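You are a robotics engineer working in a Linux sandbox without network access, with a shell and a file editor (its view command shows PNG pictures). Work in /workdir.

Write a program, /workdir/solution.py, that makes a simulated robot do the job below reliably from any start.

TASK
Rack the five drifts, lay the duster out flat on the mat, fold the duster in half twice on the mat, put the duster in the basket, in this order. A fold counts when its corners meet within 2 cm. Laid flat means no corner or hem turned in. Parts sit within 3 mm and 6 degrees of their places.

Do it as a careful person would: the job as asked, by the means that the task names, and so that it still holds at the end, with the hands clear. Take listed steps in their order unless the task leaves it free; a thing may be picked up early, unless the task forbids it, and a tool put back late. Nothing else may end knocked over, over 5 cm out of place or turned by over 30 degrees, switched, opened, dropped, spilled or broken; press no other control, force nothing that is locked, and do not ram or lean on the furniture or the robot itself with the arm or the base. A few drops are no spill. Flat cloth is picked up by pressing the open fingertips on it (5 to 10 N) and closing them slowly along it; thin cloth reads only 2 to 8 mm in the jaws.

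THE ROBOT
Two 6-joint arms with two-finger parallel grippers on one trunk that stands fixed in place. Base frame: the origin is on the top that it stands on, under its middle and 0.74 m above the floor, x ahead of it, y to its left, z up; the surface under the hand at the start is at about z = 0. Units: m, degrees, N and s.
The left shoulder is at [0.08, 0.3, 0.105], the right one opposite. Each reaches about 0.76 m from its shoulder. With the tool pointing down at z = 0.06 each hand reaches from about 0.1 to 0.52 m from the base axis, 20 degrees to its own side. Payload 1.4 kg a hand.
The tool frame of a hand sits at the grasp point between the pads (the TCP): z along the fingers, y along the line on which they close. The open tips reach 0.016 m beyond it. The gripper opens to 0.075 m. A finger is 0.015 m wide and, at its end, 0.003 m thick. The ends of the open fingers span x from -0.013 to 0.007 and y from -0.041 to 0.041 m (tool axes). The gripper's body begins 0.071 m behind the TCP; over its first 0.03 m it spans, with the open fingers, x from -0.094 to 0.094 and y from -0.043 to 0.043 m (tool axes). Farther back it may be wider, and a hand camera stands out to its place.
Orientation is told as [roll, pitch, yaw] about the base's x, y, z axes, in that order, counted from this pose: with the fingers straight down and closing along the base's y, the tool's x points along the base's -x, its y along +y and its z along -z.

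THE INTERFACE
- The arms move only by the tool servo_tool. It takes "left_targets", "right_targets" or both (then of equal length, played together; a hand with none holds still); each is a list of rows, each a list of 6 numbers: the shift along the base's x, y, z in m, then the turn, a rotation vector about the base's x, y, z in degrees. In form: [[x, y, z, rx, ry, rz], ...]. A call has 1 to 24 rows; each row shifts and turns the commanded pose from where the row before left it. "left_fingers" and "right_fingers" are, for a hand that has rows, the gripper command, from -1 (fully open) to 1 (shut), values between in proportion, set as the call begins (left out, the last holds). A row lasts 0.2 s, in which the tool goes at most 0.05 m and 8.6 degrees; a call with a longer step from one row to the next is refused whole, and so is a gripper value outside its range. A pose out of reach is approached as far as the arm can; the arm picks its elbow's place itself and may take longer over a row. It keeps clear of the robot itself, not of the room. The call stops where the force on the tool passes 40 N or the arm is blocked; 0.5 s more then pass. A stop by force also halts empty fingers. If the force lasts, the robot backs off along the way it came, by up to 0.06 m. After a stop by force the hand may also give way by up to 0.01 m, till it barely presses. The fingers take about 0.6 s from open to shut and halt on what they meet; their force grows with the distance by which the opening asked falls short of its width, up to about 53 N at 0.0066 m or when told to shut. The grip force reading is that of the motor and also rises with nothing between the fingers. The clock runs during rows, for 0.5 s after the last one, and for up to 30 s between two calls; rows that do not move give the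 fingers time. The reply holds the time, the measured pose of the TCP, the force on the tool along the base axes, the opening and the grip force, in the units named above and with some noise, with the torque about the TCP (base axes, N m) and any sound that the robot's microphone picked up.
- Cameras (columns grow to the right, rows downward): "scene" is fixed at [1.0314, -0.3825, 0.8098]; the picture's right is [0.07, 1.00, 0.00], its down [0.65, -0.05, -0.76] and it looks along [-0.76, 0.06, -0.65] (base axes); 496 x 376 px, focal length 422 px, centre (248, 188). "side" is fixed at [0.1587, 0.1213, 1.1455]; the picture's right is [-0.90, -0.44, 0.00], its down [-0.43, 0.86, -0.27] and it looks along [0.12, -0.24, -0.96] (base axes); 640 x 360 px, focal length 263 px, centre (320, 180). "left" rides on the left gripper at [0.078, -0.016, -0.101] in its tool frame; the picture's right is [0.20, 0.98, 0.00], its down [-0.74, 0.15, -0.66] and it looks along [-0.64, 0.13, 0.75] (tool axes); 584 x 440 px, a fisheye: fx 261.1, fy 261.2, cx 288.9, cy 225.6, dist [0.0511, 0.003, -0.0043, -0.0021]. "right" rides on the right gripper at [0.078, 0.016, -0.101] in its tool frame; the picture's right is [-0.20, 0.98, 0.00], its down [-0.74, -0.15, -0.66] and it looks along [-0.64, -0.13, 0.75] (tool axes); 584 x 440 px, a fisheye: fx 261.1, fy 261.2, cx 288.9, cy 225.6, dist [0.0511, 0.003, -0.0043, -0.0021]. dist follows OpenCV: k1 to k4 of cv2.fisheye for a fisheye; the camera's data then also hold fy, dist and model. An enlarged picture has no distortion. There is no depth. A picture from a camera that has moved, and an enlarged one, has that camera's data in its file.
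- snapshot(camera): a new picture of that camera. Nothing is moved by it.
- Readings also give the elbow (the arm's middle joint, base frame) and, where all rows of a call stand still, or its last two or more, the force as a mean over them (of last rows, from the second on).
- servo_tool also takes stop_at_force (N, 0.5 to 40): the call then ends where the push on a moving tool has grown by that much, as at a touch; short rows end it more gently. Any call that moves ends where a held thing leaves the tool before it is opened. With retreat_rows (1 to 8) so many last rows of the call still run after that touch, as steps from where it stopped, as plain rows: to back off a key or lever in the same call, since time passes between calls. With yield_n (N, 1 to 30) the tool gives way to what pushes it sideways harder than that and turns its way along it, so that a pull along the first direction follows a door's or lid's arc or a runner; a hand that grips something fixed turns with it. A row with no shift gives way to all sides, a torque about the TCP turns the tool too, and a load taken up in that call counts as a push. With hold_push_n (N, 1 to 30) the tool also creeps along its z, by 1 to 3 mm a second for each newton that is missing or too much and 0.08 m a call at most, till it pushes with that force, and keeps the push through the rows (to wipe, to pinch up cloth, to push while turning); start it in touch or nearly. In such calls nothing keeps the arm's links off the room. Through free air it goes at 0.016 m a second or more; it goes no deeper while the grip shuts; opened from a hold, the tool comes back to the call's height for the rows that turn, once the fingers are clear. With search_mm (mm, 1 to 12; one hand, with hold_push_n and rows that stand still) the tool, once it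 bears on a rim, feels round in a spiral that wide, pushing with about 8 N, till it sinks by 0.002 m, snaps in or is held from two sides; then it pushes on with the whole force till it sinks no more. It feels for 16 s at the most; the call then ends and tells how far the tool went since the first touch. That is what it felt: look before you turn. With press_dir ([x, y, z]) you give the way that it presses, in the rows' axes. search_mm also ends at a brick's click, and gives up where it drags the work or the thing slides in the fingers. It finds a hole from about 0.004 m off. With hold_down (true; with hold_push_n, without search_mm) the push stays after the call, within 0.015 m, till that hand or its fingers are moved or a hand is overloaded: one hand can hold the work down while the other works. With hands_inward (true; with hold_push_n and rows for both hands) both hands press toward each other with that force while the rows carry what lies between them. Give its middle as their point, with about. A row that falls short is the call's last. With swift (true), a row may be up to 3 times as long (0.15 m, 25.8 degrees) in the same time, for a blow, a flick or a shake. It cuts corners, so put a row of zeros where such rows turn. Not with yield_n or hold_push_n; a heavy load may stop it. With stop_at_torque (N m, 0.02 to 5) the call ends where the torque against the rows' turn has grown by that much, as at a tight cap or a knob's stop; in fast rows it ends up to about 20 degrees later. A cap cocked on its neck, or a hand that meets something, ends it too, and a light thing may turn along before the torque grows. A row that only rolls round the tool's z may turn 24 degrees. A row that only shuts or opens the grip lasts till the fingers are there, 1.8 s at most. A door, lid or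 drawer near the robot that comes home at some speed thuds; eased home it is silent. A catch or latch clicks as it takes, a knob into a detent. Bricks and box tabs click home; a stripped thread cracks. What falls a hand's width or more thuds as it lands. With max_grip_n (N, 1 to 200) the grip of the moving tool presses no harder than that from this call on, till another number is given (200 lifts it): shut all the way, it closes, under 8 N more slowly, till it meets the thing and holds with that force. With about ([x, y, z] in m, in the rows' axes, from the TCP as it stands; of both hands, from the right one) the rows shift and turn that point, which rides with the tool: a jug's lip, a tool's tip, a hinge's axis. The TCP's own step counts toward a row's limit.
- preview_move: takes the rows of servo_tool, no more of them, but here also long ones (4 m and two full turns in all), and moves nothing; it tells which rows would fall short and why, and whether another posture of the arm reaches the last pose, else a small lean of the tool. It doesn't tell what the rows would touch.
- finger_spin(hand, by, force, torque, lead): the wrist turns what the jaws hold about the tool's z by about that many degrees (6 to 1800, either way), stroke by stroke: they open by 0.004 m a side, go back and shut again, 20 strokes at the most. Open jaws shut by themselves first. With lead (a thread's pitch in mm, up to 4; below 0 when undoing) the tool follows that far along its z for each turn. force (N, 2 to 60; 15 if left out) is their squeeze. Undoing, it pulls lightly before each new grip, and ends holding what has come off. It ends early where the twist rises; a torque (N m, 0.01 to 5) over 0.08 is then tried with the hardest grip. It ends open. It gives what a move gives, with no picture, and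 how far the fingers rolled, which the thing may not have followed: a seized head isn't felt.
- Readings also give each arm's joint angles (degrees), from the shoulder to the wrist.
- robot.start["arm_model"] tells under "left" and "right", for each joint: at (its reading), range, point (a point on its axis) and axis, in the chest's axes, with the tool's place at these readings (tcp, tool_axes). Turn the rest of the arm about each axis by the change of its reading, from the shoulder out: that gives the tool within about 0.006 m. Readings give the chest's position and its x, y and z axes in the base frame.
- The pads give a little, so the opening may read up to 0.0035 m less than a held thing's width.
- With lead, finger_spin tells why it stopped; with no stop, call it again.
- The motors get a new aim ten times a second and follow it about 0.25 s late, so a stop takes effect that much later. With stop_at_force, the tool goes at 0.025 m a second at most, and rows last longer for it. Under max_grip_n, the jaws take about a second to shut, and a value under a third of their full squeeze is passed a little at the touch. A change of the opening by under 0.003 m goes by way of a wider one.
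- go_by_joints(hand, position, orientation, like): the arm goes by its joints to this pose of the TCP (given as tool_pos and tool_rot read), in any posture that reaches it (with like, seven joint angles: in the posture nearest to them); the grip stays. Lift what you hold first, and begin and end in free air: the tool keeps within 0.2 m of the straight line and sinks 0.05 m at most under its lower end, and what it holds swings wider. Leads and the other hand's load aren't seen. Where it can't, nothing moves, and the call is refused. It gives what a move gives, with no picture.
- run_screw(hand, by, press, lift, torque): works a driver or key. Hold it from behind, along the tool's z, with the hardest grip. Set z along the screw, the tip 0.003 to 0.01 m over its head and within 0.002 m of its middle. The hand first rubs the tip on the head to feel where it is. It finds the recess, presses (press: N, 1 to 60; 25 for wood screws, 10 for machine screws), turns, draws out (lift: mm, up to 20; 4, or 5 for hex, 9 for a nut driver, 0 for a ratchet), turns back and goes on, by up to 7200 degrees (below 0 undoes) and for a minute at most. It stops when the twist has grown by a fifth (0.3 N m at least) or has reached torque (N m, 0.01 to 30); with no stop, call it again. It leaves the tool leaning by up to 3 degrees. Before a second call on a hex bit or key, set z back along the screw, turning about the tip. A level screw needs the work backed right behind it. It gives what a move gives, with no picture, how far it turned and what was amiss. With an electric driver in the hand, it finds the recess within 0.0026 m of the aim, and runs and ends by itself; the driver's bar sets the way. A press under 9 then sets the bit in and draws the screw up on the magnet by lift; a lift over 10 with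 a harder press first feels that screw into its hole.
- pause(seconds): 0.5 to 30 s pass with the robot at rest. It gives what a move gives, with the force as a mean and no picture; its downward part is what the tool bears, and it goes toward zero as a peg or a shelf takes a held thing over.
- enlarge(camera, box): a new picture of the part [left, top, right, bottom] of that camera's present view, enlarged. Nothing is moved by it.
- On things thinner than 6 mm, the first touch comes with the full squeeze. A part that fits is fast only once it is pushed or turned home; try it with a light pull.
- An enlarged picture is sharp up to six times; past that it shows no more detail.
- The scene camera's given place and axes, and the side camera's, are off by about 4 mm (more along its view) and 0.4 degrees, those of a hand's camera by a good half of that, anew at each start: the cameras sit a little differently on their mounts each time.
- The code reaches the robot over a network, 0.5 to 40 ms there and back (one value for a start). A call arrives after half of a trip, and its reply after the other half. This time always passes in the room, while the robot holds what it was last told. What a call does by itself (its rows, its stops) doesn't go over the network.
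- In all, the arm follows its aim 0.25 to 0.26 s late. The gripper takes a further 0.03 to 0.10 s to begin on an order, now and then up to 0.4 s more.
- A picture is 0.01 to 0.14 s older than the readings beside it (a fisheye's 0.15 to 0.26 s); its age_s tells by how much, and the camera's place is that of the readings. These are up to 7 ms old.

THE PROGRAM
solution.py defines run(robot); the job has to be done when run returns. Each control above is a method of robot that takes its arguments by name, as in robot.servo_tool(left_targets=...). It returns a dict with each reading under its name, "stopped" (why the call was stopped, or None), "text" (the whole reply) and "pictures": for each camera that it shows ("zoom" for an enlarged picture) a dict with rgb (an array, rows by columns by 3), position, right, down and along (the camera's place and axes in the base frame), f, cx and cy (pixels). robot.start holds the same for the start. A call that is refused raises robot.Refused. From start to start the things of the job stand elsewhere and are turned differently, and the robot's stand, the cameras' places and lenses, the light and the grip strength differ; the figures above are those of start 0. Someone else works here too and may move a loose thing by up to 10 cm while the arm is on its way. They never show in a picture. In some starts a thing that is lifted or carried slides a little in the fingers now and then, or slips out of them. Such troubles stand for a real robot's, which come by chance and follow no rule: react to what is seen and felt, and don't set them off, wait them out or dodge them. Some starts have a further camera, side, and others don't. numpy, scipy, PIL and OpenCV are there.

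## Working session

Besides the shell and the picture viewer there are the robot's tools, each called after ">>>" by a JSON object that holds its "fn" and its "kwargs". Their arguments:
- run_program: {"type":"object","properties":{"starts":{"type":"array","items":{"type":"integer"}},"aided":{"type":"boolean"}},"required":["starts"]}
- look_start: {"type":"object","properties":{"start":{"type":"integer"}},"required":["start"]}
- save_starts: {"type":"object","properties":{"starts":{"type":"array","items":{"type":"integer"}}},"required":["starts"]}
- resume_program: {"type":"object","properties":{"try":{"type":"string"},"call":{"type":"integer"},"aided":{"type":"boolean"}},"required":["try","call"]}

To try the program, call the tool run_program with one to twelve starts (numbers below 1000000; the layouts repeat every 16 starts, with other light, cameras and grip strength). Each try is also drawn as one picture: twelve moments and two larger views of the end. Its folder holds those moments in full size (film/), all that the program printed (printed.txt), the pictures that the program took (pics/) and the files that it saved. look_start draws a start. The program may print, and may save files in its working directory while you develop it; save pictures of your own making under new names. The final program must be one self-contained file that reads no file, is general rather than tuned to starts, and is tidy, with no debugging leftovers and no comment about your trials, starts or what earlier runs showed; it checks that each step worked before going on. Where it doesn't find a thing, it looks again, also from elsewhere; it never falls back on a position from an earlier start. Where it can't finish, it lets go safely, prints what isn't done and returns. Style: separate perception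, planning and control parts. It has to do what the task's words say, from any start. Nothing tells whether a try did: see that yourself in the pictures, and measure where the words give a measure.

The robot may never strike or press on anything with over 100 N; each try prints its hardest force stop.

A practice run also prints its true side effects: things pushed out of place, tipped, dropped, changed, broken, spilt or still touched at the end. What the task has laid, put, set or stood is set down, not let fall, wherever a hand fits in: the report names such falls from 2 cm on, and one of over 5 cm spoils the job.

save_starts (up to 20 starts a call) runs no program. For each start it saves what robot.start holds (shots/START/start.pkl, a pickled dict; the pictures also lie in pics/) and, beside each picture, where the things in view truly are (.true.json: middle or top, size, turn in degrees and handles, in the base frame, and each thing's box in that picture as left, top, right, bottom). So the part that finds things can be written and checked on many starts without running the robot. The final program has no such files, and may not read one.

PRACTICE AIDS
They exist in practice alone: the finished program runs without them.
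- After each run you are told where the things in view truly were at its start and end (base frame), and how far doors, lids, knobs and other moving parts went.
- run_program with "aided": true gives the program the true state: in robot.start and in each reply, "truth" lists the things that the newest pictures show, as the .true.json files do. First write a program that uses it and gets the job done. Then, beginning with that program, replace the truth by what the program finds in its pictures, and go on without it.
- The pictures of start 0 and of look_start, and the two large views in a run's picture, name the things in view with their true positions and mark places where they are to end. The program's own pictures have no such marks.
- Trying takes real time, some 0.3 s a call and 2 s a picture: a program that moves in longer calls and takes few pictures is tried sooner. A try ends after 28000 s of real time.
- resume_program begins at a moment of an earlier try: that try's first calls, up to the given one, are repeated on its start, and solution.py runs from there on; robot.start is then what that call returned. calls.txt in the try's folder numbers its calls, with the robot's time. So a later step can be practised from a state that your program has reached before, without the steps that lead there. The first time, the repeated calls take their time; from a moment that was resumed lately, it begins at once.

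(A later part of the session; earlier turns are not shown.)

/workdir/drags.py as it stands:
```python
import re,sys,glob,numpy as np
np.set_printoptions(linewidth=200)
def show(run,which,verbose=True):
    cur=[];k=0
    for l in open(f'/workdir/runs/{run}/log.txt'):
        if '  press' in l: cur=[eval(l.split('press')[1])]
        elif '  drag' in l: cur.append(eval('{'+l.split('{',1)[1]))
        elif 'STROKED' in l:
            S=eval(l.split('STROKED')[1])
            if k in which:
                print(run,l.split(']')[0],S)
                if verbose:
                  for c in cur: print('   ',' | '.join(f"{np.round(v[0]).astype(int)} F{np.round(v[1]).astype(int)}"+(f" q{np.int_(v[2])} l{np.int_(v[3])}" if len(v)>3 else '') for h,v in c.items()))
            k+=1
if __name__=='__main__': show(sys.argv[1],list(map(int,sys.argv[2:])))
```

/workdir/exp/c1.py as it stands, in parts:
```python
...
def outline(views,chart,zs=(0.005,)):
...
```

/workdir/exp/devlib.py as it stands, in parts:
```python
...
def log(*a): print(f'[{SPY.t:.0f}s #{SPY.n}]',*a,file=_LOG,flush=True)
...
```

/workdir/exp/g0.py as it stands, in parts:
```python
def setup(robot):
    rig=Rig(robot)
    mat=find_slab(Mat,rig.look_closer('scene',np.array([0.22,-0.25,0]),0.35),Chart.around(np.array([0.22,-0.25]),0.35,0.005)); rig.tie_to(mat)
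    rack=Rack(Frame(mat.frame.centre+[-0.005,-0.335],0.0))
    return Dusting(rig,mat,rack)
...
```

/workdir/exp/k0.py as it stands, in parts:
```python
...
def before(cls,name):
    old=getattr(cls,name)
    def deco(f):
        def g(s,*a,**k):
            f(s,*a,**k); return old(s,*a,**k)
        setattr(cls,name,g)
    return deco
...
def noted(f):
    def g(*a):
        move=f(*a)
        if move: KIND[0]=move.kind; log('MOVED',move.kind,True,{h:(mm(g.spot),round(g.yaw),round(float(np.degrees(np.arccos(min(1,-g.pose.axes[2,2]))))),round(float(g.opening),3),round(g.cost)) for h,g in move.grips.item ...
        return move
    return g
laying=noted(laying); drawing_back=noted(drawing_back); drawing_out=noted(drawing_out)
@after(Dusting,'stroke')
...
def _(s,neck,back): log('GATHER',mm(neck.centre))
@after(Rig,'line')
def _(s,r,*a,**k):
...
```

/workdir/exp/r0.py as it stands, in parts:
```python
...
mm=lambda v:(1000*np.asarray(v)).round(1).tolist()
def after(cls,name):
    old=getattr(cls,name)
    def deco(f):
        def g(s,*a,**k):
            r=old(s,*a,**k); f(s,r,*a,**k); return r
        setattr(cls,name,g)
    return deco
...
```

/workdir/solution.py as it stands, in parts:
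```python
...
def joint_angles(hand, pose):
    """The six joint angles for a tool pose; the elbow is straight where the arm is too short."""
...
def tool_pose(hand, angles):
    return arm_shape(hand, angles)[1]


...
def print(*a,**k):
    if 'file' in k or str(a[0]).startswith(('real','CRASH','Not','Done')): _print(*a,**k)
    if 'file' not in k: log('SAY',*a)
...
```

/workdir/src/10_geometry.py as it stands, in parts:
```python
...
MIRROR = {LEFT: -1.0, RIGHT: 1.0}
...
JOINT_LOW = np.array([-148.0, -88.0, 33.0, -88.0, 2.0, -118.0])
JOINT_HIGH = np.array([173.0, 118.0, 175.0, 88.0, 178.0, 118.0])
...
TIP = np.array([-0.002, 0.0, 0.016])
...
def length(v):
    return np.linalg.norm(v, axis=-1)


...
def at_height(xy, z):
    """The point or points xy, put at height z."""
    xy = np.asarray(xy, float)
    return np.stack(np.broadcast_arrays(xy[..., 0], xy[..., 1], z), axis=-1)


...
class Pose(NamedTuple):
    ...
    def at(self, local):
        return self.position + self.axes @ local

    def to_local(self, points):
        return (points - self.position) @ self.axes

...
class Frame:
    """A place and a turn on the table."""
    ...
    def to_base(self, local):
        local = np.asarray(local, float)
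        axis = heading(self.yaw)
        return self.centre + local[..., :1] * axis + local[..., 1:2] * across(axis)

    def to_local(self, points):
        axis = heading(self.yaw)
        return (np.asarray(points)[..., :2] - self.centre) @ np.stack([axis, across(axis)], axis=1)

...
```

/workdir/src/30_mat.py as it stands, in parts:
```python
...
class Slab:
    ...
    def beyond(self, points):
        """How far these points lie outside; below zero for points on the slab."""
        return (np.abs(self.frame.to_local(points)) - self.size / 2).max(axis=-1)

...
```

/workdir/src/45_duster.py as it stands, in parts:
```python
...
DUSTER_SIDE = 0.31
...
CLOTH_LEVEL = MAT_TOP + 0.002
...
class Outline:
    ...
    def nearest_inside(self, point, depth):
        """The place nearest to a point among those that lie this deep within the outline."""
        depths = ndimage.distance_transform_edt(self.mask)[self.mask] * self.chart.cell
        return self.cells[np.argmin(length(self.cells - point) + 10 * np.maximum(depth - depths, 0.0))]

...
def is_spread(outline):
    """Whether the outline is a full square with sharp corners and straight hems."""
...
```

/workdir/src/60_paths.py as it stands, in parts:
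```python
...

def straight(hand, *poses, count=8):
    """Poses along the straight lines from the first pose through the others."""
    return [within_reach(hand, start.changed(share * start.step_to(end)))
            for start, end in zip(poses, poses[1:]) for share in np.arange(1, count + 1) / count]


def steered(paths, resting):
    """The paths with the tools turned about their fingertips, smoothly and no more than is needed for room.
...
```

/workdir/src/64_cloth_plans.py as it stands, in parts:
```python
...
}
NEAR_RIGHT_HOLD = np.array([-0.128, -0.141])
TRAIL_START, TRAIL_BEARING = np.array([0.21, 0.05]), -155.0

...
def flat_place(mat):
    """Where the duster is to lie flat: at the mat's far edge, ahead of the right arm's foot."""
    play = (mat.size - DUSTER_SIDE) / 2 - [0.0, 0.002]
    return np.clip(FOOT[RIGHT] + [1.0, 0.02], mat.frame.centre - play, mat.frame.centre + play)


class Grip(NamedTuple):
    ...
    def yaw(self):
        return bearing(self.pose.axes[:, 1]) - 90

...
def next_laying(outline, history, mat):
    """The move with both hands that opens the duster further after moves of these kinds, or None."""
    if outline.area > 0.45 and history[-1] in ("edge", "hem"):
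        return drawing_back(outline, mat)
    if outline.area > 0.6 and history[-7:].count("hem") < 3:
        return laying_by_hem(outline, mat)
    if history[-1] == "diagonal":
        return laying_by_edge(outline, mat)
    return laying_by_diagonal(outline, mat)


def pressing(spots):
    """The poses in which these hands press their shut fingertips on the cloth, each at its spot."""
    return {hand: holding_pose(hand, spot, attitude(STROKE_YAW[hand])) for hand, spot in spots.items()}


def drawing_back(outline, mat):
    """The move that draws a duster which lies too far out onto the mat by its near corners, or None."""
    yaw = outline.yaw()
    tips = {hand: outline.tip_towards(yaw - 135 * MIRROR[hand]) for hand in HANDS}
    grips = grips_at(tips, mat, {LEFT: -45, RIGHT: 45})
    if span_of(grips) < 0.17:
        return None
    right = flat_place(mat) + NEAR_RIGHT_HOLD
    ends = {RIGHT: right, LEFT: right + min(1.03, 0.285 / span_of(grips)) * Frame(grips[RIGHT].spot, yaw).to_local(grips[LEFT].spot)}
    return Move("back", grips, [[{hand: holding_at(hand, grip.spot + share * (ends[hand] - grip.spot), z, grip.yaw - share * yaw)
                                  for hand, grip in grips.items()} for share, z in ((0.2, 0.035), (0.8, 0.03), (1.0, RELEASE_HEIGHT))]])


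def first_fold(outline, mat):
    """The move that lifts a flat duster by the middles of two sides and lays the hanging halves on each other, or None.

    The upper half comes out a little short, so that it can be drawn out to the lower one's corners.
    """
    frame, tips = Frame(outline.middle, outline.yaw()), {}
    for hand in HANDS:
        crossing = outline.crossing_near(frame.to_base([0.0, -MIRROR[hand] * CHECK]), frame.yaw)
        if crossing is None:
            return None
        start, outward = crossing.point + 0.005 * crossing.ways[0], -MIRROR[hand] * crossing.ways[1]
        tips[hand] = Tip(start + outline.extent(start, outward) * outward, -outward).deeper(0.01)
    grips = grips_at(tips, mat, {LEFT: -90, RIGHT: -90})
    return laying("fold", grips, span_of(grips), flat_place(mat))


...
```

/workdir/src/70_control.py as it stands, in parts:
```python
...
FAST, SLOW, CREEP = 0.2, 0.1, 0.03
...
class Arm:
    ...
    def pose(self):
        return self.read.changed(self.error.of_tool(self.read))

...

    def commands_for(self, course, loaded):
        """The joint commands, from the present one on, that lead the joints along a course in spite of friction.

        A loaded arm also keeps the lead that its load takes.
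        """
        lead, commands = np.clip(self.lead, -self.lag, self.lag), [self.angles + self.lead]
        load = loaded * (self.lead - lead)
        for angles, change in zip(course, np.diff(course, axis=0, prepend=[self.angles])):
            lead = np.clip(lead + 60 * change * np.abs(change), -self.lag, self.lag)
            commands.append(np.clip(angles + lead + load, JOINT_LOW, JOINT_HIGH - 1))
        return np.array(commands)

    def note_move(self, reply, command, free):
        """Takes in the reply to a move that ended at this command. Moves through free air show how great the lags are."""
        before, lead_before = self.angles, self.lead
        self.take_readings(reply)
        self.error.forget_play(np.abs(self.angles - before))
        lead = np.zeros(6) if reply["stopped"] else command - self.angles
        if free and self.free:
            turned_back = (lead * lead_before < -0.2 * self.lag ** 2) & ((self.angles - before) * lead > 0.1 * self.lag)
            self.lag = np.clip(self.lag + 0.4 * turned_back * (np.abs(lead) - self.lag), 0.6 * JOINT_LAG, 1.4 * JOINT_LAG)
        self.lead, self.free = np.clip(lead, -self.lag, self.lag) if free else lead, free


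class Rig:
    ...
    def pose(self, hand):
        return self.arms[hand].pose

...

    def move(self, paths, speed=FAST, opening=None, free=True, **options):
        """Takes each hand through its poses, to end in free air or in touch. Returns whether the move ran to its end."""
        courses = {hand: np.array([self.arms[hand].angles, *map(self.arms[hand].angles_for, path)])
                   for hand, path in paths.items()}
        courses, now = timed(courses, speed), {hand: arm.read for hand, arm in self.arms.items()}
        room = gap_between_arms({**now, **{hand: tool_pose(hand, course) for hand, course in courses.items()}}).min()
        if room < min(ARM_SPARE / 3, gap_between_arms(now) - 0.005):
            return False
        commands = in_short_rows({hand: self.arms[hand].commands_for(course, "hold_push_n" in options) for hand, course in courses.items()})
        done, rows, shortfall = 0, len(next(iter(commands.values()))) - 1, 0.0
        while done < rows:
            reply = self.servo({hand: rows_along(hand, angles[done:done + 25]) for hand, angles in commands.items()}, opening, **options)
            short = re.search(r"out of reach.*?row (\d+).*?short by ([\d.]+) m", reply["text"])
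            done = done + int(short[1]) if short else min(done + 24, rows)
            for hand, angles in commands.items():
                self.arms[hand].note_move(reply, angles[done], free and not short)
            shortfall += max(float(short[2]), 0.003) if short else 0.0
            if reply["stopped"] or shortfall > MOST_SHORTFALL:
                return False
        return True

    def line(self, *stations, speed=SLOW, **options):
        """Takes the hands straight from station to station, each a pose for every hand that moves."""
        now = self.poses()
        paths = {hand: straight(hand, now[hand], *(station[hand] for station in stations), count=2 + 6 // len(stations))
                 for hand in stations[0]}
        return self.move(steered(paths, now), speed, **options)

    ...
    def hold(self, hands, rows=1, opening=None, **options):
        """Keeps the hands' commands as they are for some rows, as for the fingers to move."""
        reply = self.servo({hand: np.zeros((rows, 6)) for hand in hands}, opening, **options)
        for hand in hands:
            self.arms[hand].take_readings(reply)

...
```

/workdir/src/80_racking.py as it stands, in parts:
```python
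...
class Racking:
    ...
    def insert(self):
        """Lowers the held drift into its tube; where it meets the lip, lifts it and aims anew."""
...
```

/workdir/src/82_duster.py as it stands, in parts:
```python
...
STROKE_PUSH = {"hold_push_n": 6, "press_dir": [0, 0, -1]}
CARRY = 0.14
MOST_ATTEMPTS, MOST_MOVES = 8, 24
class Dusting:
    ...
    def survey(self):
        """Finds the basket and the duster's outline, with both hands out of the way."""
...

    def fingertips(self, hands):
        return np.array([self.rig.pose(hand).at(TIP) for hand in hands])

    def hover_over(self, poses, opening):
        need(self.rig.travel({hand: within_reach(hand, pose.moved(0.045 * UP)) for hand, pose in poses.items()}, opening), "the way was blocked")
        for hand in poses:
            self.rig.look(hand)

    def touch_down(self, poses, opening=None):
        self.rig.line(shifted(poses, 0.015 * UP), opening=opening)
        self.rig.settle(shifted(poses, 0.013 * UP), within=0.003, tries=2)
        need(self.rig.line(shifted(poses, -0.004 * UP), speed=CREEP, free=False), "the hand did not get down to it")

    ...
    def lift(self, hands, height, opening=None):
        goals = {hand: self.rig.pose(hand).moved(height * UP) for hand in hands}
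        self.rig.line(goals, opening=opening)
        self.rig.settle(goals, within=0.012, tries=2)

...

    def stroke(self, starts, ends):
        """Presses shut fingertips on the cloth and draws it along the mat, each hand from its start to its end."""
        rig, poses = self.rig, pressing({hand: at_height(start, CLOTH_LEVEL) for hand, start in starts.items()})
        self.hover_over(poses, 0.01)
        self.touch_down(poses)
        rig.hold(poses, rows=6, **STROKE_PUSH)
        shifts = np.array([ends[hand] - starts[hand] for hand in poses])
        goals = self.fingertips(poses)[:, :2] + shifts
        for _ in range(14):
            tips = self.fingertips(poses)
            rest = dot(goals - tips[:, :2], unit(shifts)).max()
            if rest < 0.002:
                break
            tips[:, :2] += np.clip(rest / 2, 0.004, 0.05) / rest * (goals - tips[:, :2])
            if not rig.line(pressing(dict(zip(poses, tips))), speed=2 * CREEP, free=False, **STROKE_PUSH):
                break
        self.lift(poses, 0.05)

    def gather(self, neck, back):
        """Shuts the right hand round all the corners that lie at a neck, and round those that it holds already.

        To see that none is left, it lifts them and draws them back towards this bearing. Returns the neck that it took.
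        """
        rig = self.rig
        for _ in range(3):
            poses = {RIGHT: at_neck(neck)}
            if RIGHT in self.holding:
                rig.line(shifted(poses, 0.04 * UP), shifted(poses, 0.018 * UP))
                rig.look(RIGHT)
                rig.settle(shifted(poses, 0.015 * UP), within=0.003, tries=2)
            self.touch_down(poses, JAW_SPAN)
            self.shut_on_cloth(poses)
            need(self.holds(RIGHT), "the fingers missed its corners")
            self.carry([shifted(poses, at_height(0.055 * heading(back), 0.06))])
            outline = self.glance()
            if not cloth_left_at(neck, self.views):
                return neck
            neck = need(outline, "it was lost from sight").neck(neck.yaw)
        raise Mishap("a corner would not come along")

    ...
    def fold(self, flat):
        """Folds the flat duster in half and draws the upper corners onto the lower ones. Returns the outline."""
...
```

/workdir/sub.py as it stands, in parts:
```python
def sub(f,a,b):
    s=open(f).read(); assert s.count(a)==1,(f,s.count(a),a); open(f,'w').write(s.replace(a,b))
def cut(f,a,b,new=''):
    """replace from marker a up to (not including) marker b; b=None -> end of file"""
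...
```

```bash
cd /workdir && ./show 4 380
```

```text
046_start102
[438s #8] STATE TRUE [[0.474, -0.097, -0.094], [0.251, -0.099, 0.004], [0.251, -0.414, 0.01], [0.474, -0.401, -0.093]] 0.72 0.01
[438s #8]   area 0.72 [220.5, 322.5]  open 0.72 [([258.7, -420.8], 0.27), ([473.2, -408.8], 0.28), ([473.2, -101.3], 0.28), ([255.7, -104.3], 0.29)]
[438s #10] MOVED back True {'left': ([270.7, -120.3], -47, 10, 0.055, 9), 'right': ([272.5, -403.6], 51, 0, 0.055, 10)}
[454s #19]   down {'left': ([269.6, -120.5, 5.5], -0.1), 'right': ([270.1, -403.3, 5.9], 0.2)}
[465s #23]   shut {'left': (0.0015, 54.8), 'right': (0.0033, 8.3)}
[467s #25] peek TRUE [[0.448, -0.104, 0.002], [0.143, -0.116, 0.016], [0.146, -0.427, 0.017], [0.438, -0.422, 0.006]] 0.92 0.026
[467s #25]  left [ 0.161 -0.136  0.014] w 0.0015 F [1.5, -6.5, 2.2] g 55.1
[467s #25]  right [ 0.155 -0.413  0.016] w 0.0033 F [-1.6, 2.6, -1.1] g 8.4
[478s #33] STATE TRUE [[0.448, -0.104, 0.003], [0.141, -0.115, 0.008], [0.14, -0.421, 0.013], [0.438, -0.422, 0.006]] 0.92 0.02
[478s #33]   area 0.97 [312.8, 319.6]  open 0.92 [([143.2, -425.3], 0.17), ([441.7, -426.8], 0.28), ([450.7, -110.3], 0.29), ([152.2, -120.8], 0.27)]
[478s #35] SPREAD False 0.02101675095985614
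[497s #46] STROKED {'left': ([169.0, -139.3], [0.0, 0.0], [-2.9, 2.2]), 'right': ([157.0, -404.4], [0.0, 0.0], [-1.8, 1.3])}
[505s #52] STATE TRUE [[0.448, -0.104, 0.003], [0.14, -0.115, 0.006], [0.143, -0.423, 0.013], [0.438, -0.422, 0.006]] 0.92 0.02
[505s #52]   area 0.97 [310.1, 321.2]  open 0.92 [([147.7, -426.8], 0.17), ([441.7, -428.3], 0.29), ([450.7, -110.3], 0.29), ([144.7, -123.8], 0.27)]
[505s #54] SPREAD False 0.02098813195206095
[505s #54] PHASE fold  open 0.92
[505s #54] MOVED fold True {'left': ([301.1, -145.0], -87, 15, 0.055, 14), 'right': ([289.1, -387.9], -101, 10, 0.055, 18)}
[516s #62]   down {'left': ([299.3, -142.9, 5.8], -0.6), 'right': ([288.9, -386.3, 9.6], -0.3)}
[525s #69]   shut {'left': (0.0022, 55.2), 'right': (0.0022, 18.8)}
[540s #78] STATE TRUE [[0.41, -0.105, 0.017], [0.386, -0.129, 0.004], [0.417, -0.431, 0.004], [0.396, -0.415, 0.014]] 0.49 0.028
[540s #78]   area 0.51 [163.8, 327.9] 01:36 23:28 open 0.49
[540s #80]   OPEN 0 [18.3, -5.9] true [21.0, -16.0, -10.0] upper err [4.0, -5.9]
[540s #80]   OPEN 1 [-0.0, -5.8] true [-24.0, -24.0, -13.0] upper err [4.5, -7.6]
[557s #89]   drag True {'right': ([379.0, -390.7, 9.8], [-4.3, 1.1, 0.0], [-11.0, 20.0, 104.0, 52.0, 90.0, -41.0], [-0.0, 2.0, -1.0, -4.0, -1.0, 0.0])}
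[558s #90]   drag True {'right': ([380.1, -391.8, 9.3], [-3.2, 1.5, 0.9], [-11.0, 22.0, 103.0, 54.0, 89.0, -42.0], [-0.0, 2.0, -2.0, -1.0, -1.0, -1.0])}
[559s #91]   drag True {'right': ([381.0, -392.2, 9.1], [-3.8, 2.0, 5.0], [-11.0, 22.0, 102.0, 54.0, 89.0, -42.0], [-0.0, 2.0, -2.0, -2.0, -0.0, -1.0])}
[560s #92]   drag True {'right': ([381.1, -392.5, 9.0], [-3.6, 1.5, 4.4], [-11.0, 22.0, 102.0, 54.0, 89.0, -42.0], [-0.0, 2.0, -2.0, -3.0, 0.0, -1.0])}
[561s #93]   drag True {'right': ([381.2, -392.4, 8.7], [-4.5, 2.4, 6.6], [-11.0, 22.0, 102.0, 54.0, 89.0, -42.0], [-0.0, 2.0, -2.0, -4.0, 0.0, -1.0])}
[562s #94]   drag True {'right': ([381.4, -392.4, 8.7], [-5.6, 3.2, 6.0], [-11.0, 22.0, 102.0, 54.0, 89.0, -42.0], [-0.0, 2.0, -2.0, -4.0, 0.0, -1.0])}
[563s #95]   drag True {'right': ([381.6, -392.5, 8.3], [-5.7, 1.5, 7.9], [-11.0, 22.0, 102.0, 54.0, 90.0, -42.0], [-0.0, 2.0, -2.0, -5.0, 0.0, -1.0])}
[564s #96]   drag True {'right': ([381.8, -392.4, 8.3], [-4.8, 2.1, 7.0], [-11.0, 22.0, 102.0, 54.0, 89.0, -42.0], [-0.0, 2.0, -3.0, -5.0, 0.0, -1.0])}
[565s #97]   drag True {'right': ([382.6, -392.7, 8.5], [-4.8, 2.2, 7.1], [-11.0, 22.0, 102.0, 54.0, 90.0, -42.0], [-0.0, 2.0, -3.0, -6.0, 0.0, -1.0])}
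[566s #98] STROKED {'right': ([375.3, -389.5], [14.6, -4.7], [-13.1, 2.5])}
[573s #104] STATE TRUE [[0.411, -0.106, 0.017], [0.386, -0.129, 0.004], [0.417, -0.43, 0.004], [0.387, -0.416, 0.011]] 0.49 0.028
[573s #104]   area 0.52 [163.4, 326.4] 01:36 23:34 open 0.49
[573s #106]   OPEN 0 [20.6, -6.1] true [30.0, -14.0, -7.0] upper err [10.6, -8.7]
[573s #106]   OPEN 1 [-0.0, -5.6] true [-25.0, -23.0, -13.0] upper err [3.3, -6.1]
[587s #113]   drag True {'right': ([377.0, -394.1, 9.1], [-4.6, 0.3, 3.8], [-11.0, 21.0, 104.0, 53.0, 90.0, -42.0], [-1.0, 2.0, -0.0, -4.0, -1.0, -1.0])}
[588s #114]   drag True {'right': ([381.1, -394.9, 9.1], [-5.9, 1.5, 4.0], [-11.0, 21.0, 103.0, 53.0, 90.0, -42.0], [-0.0, 2.0, -2.0, -4.0, -1.0, -1.0])}
[589s #115]   drag True {'right': ([381.9, -395.4, 8.7], [-3.9, 1.1, 4.4], [-12.0, 22.0, 102.0, 54.0, 90.0, -42.0], [-0.0, 2.0, -2.0, -2.0, -1.0, -2.0])}
[590s #116]   drag True {'right': ([382.1, -395.4, 8.5], [-5.2, 1.6, 5.7], [-11.0, 22.0, 102.0, 54.0, 90.0, -42.0], [-0.0, 2.0, -2.0, -2.0, -1.0, -2.0])}
[591s #117]   drag True {'right': ([382.3, -395.4, 8.4], [-5.3, 2.0, 5.7], [-11.0, 23.0, 102.0, 54.0, 90.0, -42.0], [-0.0, 2.0, -2.0, -3.0, -1.0, -2.0])}
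[592s #118]   drag True {'right': ([382.6, -395.3, 8.4], [-7.0, 2.5, 6.8], [-12.0, 23.0, 101.0, 54.0, 90.0, -42.0], [-0.0, 2.0, -2.0, -4.0, -1.0, -2.0])}
[593s #119]   drag True {'right': ([382.8, -395.4, 8.5], [-5.9, 2.3, 7.1], [-12.0, 23.0, 101.0, 54.0, 90.0, -42.0], [-0.0, 2.0, -2.0, -5.0, -0.0, -2.0])}
[594s #120]   drag True {'right': ([383.2, -395.6, 8.5], [-4.4, 1.6, 7.6], [-11.0, 23.0, 101.0, 54.0, 90.0, -42.0], [-0.0, 2.0, -2.0, -5.0, -0.0, -2.0])}
[595s #121]   drag True {'right': ([383.4, -395.4, 8.4], [-6.8, 2.9, 6.9], [-11.0, 23.0, 101.0, 54.0, 90.0, -42.0], [-0.0, 2.0, -2.0, -6.0, -0.0, -2.0])}
[596s #122]   drag True {'right': ([384.9, -396.0, 8.7], [-6.1, 2.7, 7.8], [-11.0, 23.0, 101.0, 54.0, 90.0, -42.0], [-0.0, 2.0, -2.0, -6.0, -0.0, -2.0])}
[598s #123] STROKED {'right': ([373.9, -392.5], [16.5, -4.8], [-7.7, 1.5])}
[605s #129] STATE TRUE [[0.411, -0.106, 0.017], [0.386, -0.129, 0.004], [0.417, -0.43, 0.004], [0.402, -0.42, 0.013]] 0.49 0.027
[605s #129]   area 0.51 [164.5, 326.3] 01:36 23:20 open 0.49
[605s #131]   OPEN 0 [13.0, -2.0] true [15.0, -10.0, -9.0] upper err [4.0, -7.0]
[605s #131]   OPEN 1 [-0.0, -2.0] true [-25.0, -23.0, -13.0] upper err [2.8, -6.1]
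[619s #138]   drag True {'right': ([384.6, -397.3, 9.4], [-4.4, 0.8, 2.5], [-12.0, 22.0, 102.0, 53.0, 90.0, -42.0], [-0.0, 2.0, -1.0, -3.0, -1.0, -1.0])}
[620s #139]   drag True {'right': ([389.6, -396.2, 9.5], [-4.3, 0.0, 2.5], [-11.0, 23.0, 101.0, 53.0, 90.0, -42.0], [0.0, 2.0, -1.0, -0.0, -1.0, -0.0])}
[621s #140] STROKED {'right': ([381.2, -395.6], [10.4, -1.6], [-0.9, 1.3])}
[628s #146] STATE TRUE [[0.411, -0.106, 0.017], [0.386, -0.129, 0.004], [0.417, -0.43, 0.004], [0.416, -0.42, 0.012]] 0.49 0.024
[628s #146]   area 0.52 [166.2, 327.3] 01:36 23:13 open 0.49
[628s #148]   OPEN 0 [4.4, -0.3] true [1.0, -10.0, -8.0] upper err [2.1, -5.5]
[628s #148]   OPEN 1 [0.0, -0.5] true [-25.0, -23.0, -13.0] upper err [2.4, -5.7]
```

View /workdir/my/m.png

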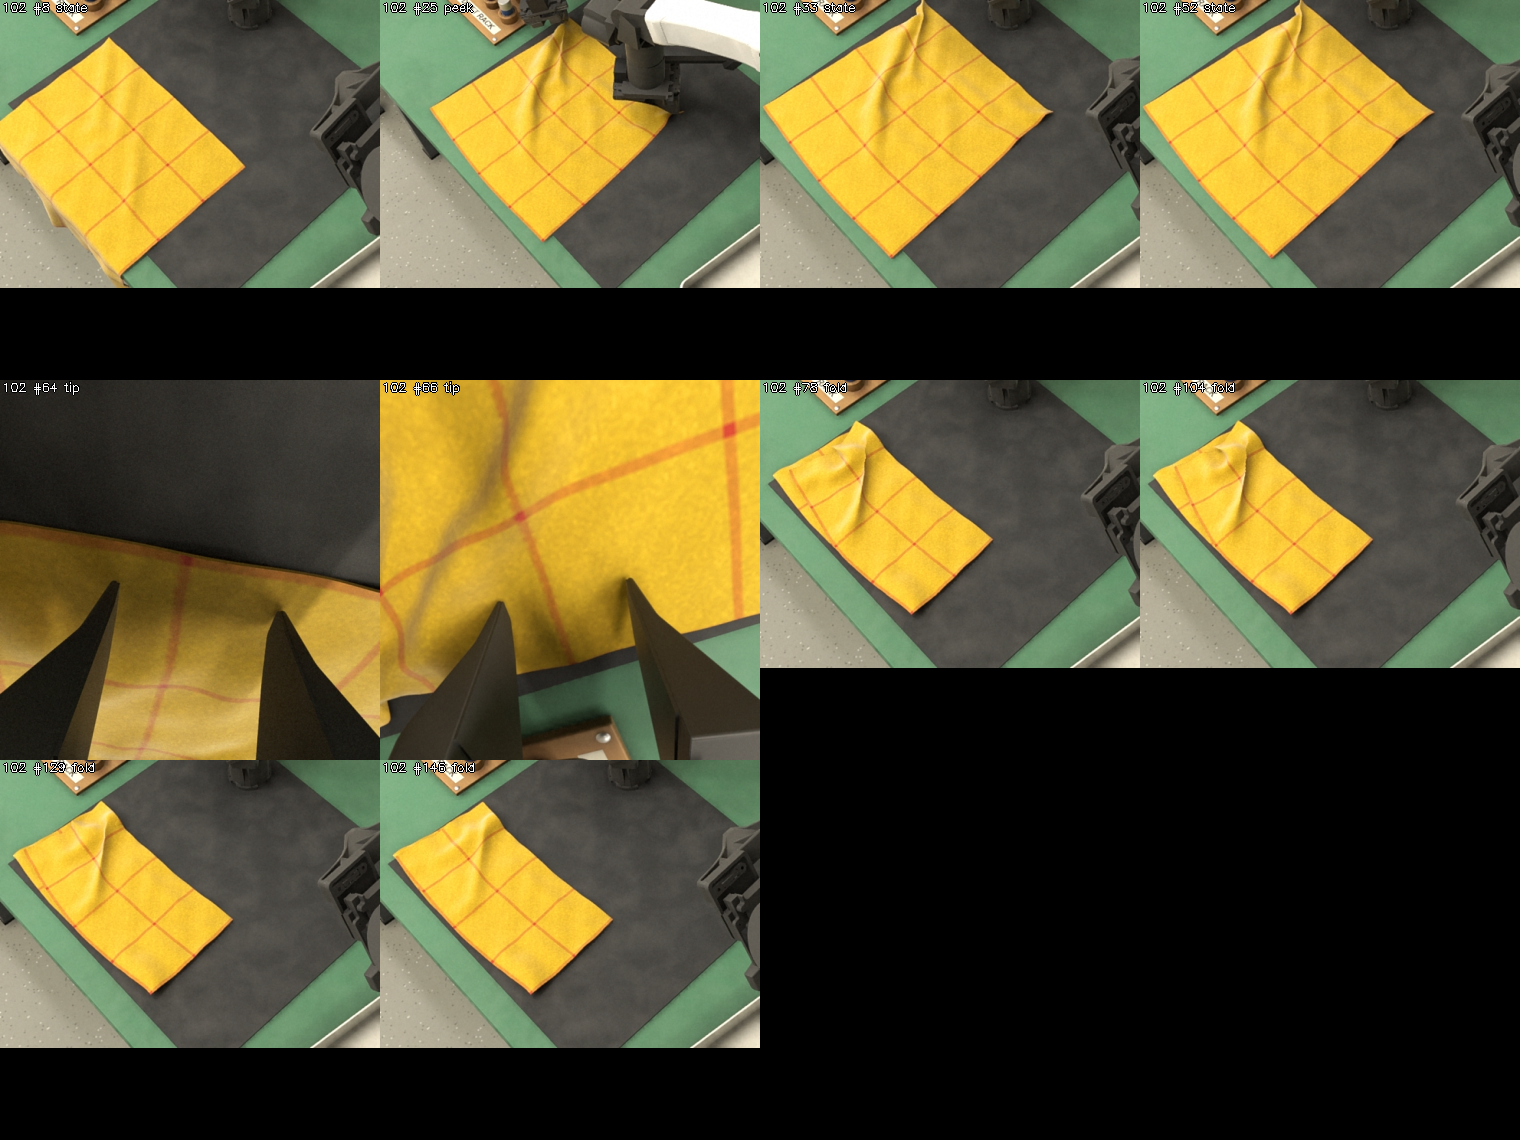

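```bash
cd /workdir
python3 - <<'E'
from sub import *
cut('src/64_cloth_plans.py','def drawing_back','def first_fold','''def drawing_back(outline, mat, short):
    """Where the hands press on a duster that lies too far out, and where they draw it: to its place, or `short` of it.

    They keep away from a corner that is turned in, and draw the hem taut between them.
    """
    frame = Frame(outline.middle, outline.yaw())
    low, high = np.percentile(frame.to_local(outline.rim), [5, 95], axis=0)
    frame.centre = frame.to_base([low[0] + DUSTER_SIDE / 2, (low[1] + high[1]) / 2])
    starts, ends = {}, {}
    for hand in HANDS:
        side = np.array([0.0, -MIRROR[hand]])
        missing = length(outline.rim - frame.to_base(DUSTER_SIDE / 2 * (side - [1.0, 0.0]))).min()
        starts[hand] = outline.nearest_inside(frame.to_base([-0.112, 0.0] + np.clip(0.145 - 1.5 * missing, 0.07, 0.125) * side), 0.028)
        ends[hand] = flat_place(mat) + frame.to_local(starts[hand]) + [short, 0.0] + 0.008 * side
    return starts, ends


''')
sub('src/64_cloth_plans.py','NEAR_RIGHT_HOLD = np.array([-0.128, -0.141])\n','')
sub('src/64_cloth_plans.py','''    if outline.area > 0.45 and history[-1] in ("edge", "hem"):
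        return drawing_back(outline, mat)
''','')
sub('exp/k0.py',' drawing_back=noted(drawing_back);','')
cut('src/82_duster.py','    def stroke(','    def gather','''    def stroke(self, starts, ends):
        """Presses shut fingertips on the cloth and draws it along the mat, each hand from its start to its end.

        The soft wrists lag behind; they catch up as the fingers are slowly taken off.
        """
        rig, poses = self.rig, pressing({hand: at_height(start, CLOTH_LEVEL) for hand, start in starts.items()})
        self.hover_over(poses, 0.01)
        self.touch_down(poses)
        rig.hold(poses, rows=6, **STROKE_PUSH)
        tips = dict(zip(poses, self.fingertips(poses)))

        def station(share, z):
            return pressing({hand: tip + at_height(share * (ends[hand] - starts[hand]), z) for hand, tip in tips.items()})

        if rig.line(*(station(share, -STROKE_DEPTH) for share in (0.0, 0.5, 1.0)), speed=2 * CREEP, free=False):
            rig.move({hand: [station(1.0, z)[hand] for z in (-STROKE_DEPTH, 0.008)] for hand in poses}, 0.004, free=False, onward=True)
        self.lift(poses, 0.05)

''')
sub('src/70_control.py','''    def move(self, paths, speed=FAST, opening=None, free=True, **options):
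        """Takes each hand through its poses, to end in free air or in touch. Returns whether the move ran to its end."""
        courses = {hand: np.array([self.arms[hand].angles, *map(self.arms[hand].angles_for, path)])
''','''    def move(self, paths, speed=FAST, opening=None, free=True, onward=False, **options):
        """Takes each hand through its poses, to end in free air or in touch. Returns whether the move ran to its end.

        A move `onward` begins at its first pose, which the hand was told before and may not have reached.
        """
        courses = {hand: np.array([self.arms[hand].angles, *map(self.arms[hand].angles_for, path)][onward:])
''')
sub('src/70_control.py','commands_for(course, "hold_push_n" in options)','commands_for(course)')
cut('src/70_control.py','    def commands_for','    def note_move','''    def commands_for(self, course):
        """The joint commands, from the present one on, that lead the joints along a course in spite of friction."""
        lead, commands = np.clip(self.lead, -self.lag, self.lag), [self.angles + self.lead]
        for angles, change in zip(course, np.diff(course, axis=0, prepend=[self.angles])):
            lead = np.clip(lead + 60 * change * np.abs(change), -self.lag, self.lag)
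            commands.append(np.clip(angles + lead, JOINT_LOW, JOINT_HIGH - 1))
        return np.array(commands)

''')
cut('exp/k0.py',"@after(Rig,'line')",'_oc=','''@after(Rig,'move')
def _(s,r,*a,**k):
    if STROKING[0] and k.get('free') is False: log('  drag',r,{h:(mm(s.pose(h).at(TIP)),SPY.last[h+'_wrist_force'],s.arms[h].angles.round().tolist(),s.arms[h].lead.round().tolist()) for h in a[0]})
STROKING=[0]
before(Dusting,'stroke')(lambda *a:STROKING.insert(0,1)); after(Dusting,'stroke')(lambda *a:STROKING.insert(0,0))
''')
E
grep -n "hold_push" src/80_racking.py
cat > exp/n2.py <<'E'
def main(robot):
    D=setup(robot); o=D.survey(); D.stroke(*drawing_back(o,D.mat,0.01))
    o=D.survey(); log('SPREAD',is_spread(o),D.mat.beyond(o.rim).max())
    D.fold(o)
E
./mk r0 g0 k0 n2; sed -i 's/-e " press "/-e " press " -e " drag " -e " down "/' show
```

```text
(no output)
```

>>> {"fn": "resume_program", "kwargs": {"try": "045_start102", "call": 328, "aided": true}}

```text
start 102: the program ran to its end; ended at 452 s after 17 calls; force stops 0; side effects: duster is still touched; picture: runs/047_start102/film.png
truly, at the start (base frame, m): red bearing drift middle [0.347, -0.655, 0.025], turned -113.0 degrees; purple bearing drift middle [0.392, -0.455, 0.025], turned -76.0 degrees; blue bearing drift middle [0.327, -0.498, 0.025], turned 173.0 degrees; green bearing drift middle [0.408, -0.546, 0.025], turned 87.0 degrees; orange bearing drift middle [0.295, -0.696, 0.025], turned -63.0 degrees; duster middle [0.183, -0.155, 0.027], its own corners [[0.144, -0.205, 0.004], [0.087, -0.149, 0.005], [0.217, -0.168, 0.067], [0.267, -0.205, 0.004]], 19% lying open; mat top [0.22, -0.2, 0.003], turned 90.0 degrees; cloth basket top [0.261, 0.221, 0.004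], turned 83.0 degrees; basket middle [0.261, 0.221, 0.02], turned 83.0 degrees; clipboard middle [-0.105, -0.62, 0.009], turned 176.0 degrees
truly, at the end (base frame, m): red bearing drift middle [0.227, -0.583, 0.033], turned -121.0 degrees; purple bearing drift middle [0.227, -0.535, 0.033], turned -101.0 degrees; blue bearing drift middle [0.227, -0.487, 0.033], turned 162.0 degrees; green bearing drift middle [0.175, -0.563, 0.033], turned 62.0 degrees; orange bearing drift middle [0.175, -0.507, 0.033], turned -43.0 degrees; duster middle [0.393, -0.252, -0.012], its own corners [[0.475, -0.097, -0.094], [0.251, -0.099, 0.004], [0.252, -0.413, 0.015], [0.474, -0.401, -0.093]], 72% lying open; mat top [0.22, -0.2, 0.003], turned 90.0 degrees; cloth basket top [0.261, 0.221, 0.004], turned 83.0 degrees; basket middle [0.261, 0.221, 0.02], turned 83.0 degrees
CRASH NameError("name 'STROKE_DEPTH' is not defined") [('g', 2279), ('g', 2230), ('stroke', 2051), ('<genexpr>', 2051)]
real 13 cpu 2
```

```bash
cd /workdir && ./show 4 380; python3 drags.py $(ls runs | tail -1) 0 1 2 3 4
```

```text
047_start102
[439s #8] STATE TRUE [[0.474, -0.097, -0.094], [0.251, -0.099, 0.004], [0.251, -0.414, 0.01], [0.474, -0.401, -0.093]] 0.72 0.01
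[439s #8]   area 0.73 [222.0, 322.5]  open 0.72 [([257.1, -420.7], 0.27), ([470.1, -411.7], 0.29), ([473.1, -102.7], 0.29), ([255.6, -104.2], 0.3)]
[452s #17] Traceback (most recent call last):
  File "solution.py", line 2217, in run
    try: main(Spy(robot))
         ~~~~^^^^^^^^^^^^
  File "solution.py", line 2325, in main
    D=setup(robot); o=D.survey(); D.stroke(*drawing_back(o,D.mat,0.01))
                                  ~~~~~~~~^^^^^^^^^^^^^^^^^^^^^^^^^^^^^
  File "solution.py", line 2230, in g
    r=old(s,*a,**k); f(s,r,*a,**k); return r
  File "solution.py", line 2279, in g
    f(s,*a,**k); return old(s,*a,**k)
                        ~~~^^^^^^^^^^
  File "solution.py", line 2230, in g
    r=old(s,*a,**k); f(s,r,*a,**k); return r
  File "solution.py", line 2051, in stroke
    if rig.line(*(station(share, -STROKE_DEPTH) for share in (0.0, 0.5, 1.0)), speed=2 * CREEP, free=False):
       ~~~~~~~~^^^^^^^^^^^^^^^^^^^^^^^^^^^^^^^^^^^^^^^^^^^^^^^^^^^^^^^^^^^^^^^^^^^^^^^^^^^^^^^^^^^^^^^^^^^^
  File "solution.py", line 2051, in <genexpr>
    if rig.line(*(station(share, -STROKE_DEPTH) for share in (0.0, 0.5, 1.0)), speed=2 * CREEP, free=False):
                                  ^^^^^^^^^^^^
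NameError: name 'STROKE_DEPTH' is not defined. Did you mean: 'STROKE_PUSH'?

[452s #17] SAY CRASH NameError("name 'STROKE_DEPTH' is not defined") [('g', 2279), ('g', 2230), ('stroke', 2051), ('<genexpr>', 2051)]
```

View /workdir/my/m.png

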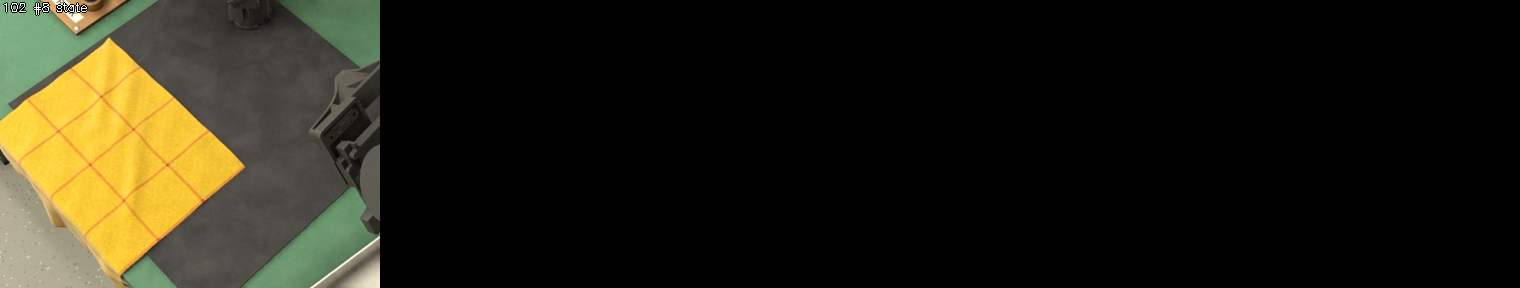

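```bash
cd /workdir && cat > lint.py <<'E'
import ast,builtins,sys
t=ast.parse(open('/workdir/solution.py').read())
d=set(dir(builtins)); used=[]; attrs=set(); defs=[]
for n in ast.walk(t):
    if isinstance(n,ast.Name): (used.append(n) if isinstance(n.ctx,ast.Load) else d.add(n.id))
    elif isinstance(n,(ast.FunctionDef,ast.ClassDef)): d.add(n.name); defs.append(n.name)
    elif isinstance(n,ast.arg): d.add(n.arg)
    elif isinstance(n,ast.alias): d.add(n.asname or n.name)
    elif isinstance(n,ast.ExceptHandler): d.add(n.name)
    elif isinstance(n,ast.Attribute): attrs.add(n.attr)
bad={(n.id,n.lineno) for n in used if n.id not in d}
if bad: print('UNDEFINED',bad)
if len(sys.argv)>1:
    u={n.id for n in used}|attrs
    print('unused',[x for x in defs+[x for x in d if x.isupper()] if x not in u and not x.startswith('__')])
E
sed -i 's/python3 -m py_compile solution.py/python3 lint.py/' mk
python3 - <<'E'
from sub import *
cut('src/82_duster.py','        tips = dict(zip(poses, self.fingertips','        self.lift(poses, 0.05)','''        goals = pressing({hand: rig.pose(hand).at(TIP) + at_height(ends[hand] - starts[hand], 0.0) for hand in poses})
        paths = steered({hand: straight(hand, rig.pose(hand), goal, count=10) for hand, goal in goals.items()}, rig.poses())
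        if rig.move({hand: [stooping(hand, pose, STROKE_STOOP) for pose in path] for hand, path in paths.items()}, 2 * CREEP, free=False, onward=True):
            rig.move({hand: [stooping(hand, path[-1], sign * STROKE_STOOP) for sign in (1, -1)] for hand, path in paths.items()},
                     CREEP / 6, free=False, onward=True)
''')
cut('src/82_duster.py','    def fingertips','    def hover_over')
sub('src/60_paths.py','def straight(','''def stooping(hand, pose, angle):
    """The pose with the whole arm turned down about its shoulder."""
    return tool_pose(hand, joint_angles(hand, pose) + angle * np.eye(6)[1])


def straight(''')
sub('src/82_duster.py','CARRY = 0.14','STROKE_STOOP = 1.5\nCARRY = 0.14')
E
./mk r0 g0 k0 n2
```

```text
(no output)
```

>>> {"fn": "resume_program", "kwargs": {"try": "045_start102", "call": 328, "aided": true}}

```text
start 102: the program ran to its end; ended at 510 s after 58 calls; force stops 0; side effects: none; picture: runs/048_start102/film.png
truly, at the start (base frame, m): red bearing drift middle [0.347, -0.655, 0.025], turned -113.0 degrees; purple bearing drift middle [0.392, -0.455, 0.025], turned -76.0 degrees; blue bearing drift middle [0.327, -0.498, 0.025], turned 173.0 degrees; green bearing drift middle [0.408, -0.546, 0.025], turned 87.0 degrees; orange bearing drift middle [0.295, -0.696, 0.025], turned -63.0 degrees; duster middle [0.183, -0.155, 0.027], its own corners [[0.144, -0.205, 0.004], [0.087, -0.149, 0.005], [0.217, -0.168, 0.067], [0.267, -0.205, 0.004]], 19% lying open; mat top [0.22, -0.2, 0.003], turned 90.0 degrees; cloth basket top [0.261, 0.221, 0.004], turned 83.0 degrees; basket middle [0.261, 0.221, 0.02], turned 83.0 degrees; clipboard middle [-0.105, -0.62, 0.009], turned 176.0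 degrees
truly, at the end (base frame, m): red bearing drift middle [0.227, -0.583, 0.033], turned -121.0 degrees; purple bearing drift middle [0.227, -0.535, 0.033], turned -101.0 degrees; blue bearing drift middle [0.227, -0.487, 0.033], turned 163.0 degrees; green bearing drift middle [0.175, -0.563, 0.033], turned 62.0 degrees; orange bearing drift middle [0.175, -0.507, 0.033], turned -43.0 degrees; duster middle [0.351, -0.265, 0.007], its own corners [[0.424, -0.107, 0.008], [0.425, -0.112, 0.004], [0.42, -0.429, 0.004], [0.418, -0.388, 0.01]], 50% lying open; mat top [0.22, -0.2, 0.003], turned 90.0 degrees; cloth basket top [0.261, 0.221, 0.004], turned 83.0 degrees; basket middle [0.261, 0.221, 0.02], turned 83.0 degrees
real 82 cpu 8
```

```bash
cd /workdir && ./show 4 380; python3 drags.py $(ls runs | tail -1) 0 1 2 3 4
```

```text
048_start102
[438s #8] STATE TRUE [[0.474, -0.097, -0.094], [0.251, -0.099, 0.004], [0.251, -0.414, 0.01], [0.474, -0.401, -0.093]] 0.72 0.01
[438s #8]   area 0.73 [222.7, 321.2]  open 0.72 [([257.1, -420.7], 0.27), ([473.1, -408.7], 0.28), ([473.1, -102.7], 0.29), ([255.6, -102.7], 0.29)]
[465s #23] STROKED {'left': ([291.6, -134.2], [-114.5, -5.0], [-0.3, -3.0]), 'right': ([297.6, -384.7], [-119.8, -21.0], [3.0, 0.6])}
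[472s #29] STATE TRUE [[0.478, -0.101, 0.002], [0.161, -0.113, 0.004], [0.171, -0.428, 0.009], [0.486, -0.414, 0.002]] 1.0 0.009
[472s #29]   area 1.01 [309.8, 322.2]  open 1.0 [([179.1, -434.2], 0.29), ([473.1, -419.2], 0.29), ([473.1, -105.7], 0.28), ([165.6, -117.7], 0.29)]
[472s #31] SPREAD True 0.039195857438040244
[472s #31] PHASE fold  open 1.0
[472s #31] MOVED fold True {'right': ([335.3, -397.5], -90, 0, 0.055, 7), 'left': ([328.3, -140.2], -87, 20, 0.055, 21)}
[496s #47]   shut {'right': (0.0024, 22.8), 'left': (0.0022, 52.9)}
[510s #56] STATE TRUE [[0.424, -0.107, 0.008], [0.425, -0.112, 0.004], [0.42, -0.429, 0.004], [0.418, -0.388, 0.01]] 0.5 0.034
[510s #56]   area 0.52 [161.2, 325.8] 01:6 23:41 open 0.5
[510s #58]   OPEN 0 [6.2, -0.0] true [2.0, -41.0, -6.0] upper err [4.5, -39.8]
[510s #58]   OPEN 1 [1.6, 0.0] true [1.0, -5.0, -4.0] upper err [3.0, -6.1]
048_start102 [465s #23 {'left': ([291.6, -134.2], [-114.5, -5.0], [-0.3, -3.0]), 'right': ([297.6, -384.7], [-119.8, -21.0], [3.0, 0.6])}
    [ 291 -135   12] F7 | [ 295 -384    6] F9
    [ 208 -145   14] F[ 8 -6  7] q[69 49 56 72 94 59] l[ 2  0  3  3 -4  0] | [ 193 -408   10] F[5 0 4] q[-32 -15 141  53  85 -64] l[-1  1  3  3  1 -1]
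    [ 177 -141   15] F[ 2 -4  0] q[71 49 57 74 90 58] l[ 0 -3  1  1 -1 -1] | [ 178 -405   14] F[ 2 -1  0] q[-33 -18 142  56  86 -65] l[-1  0  2  0  1 -1]
```

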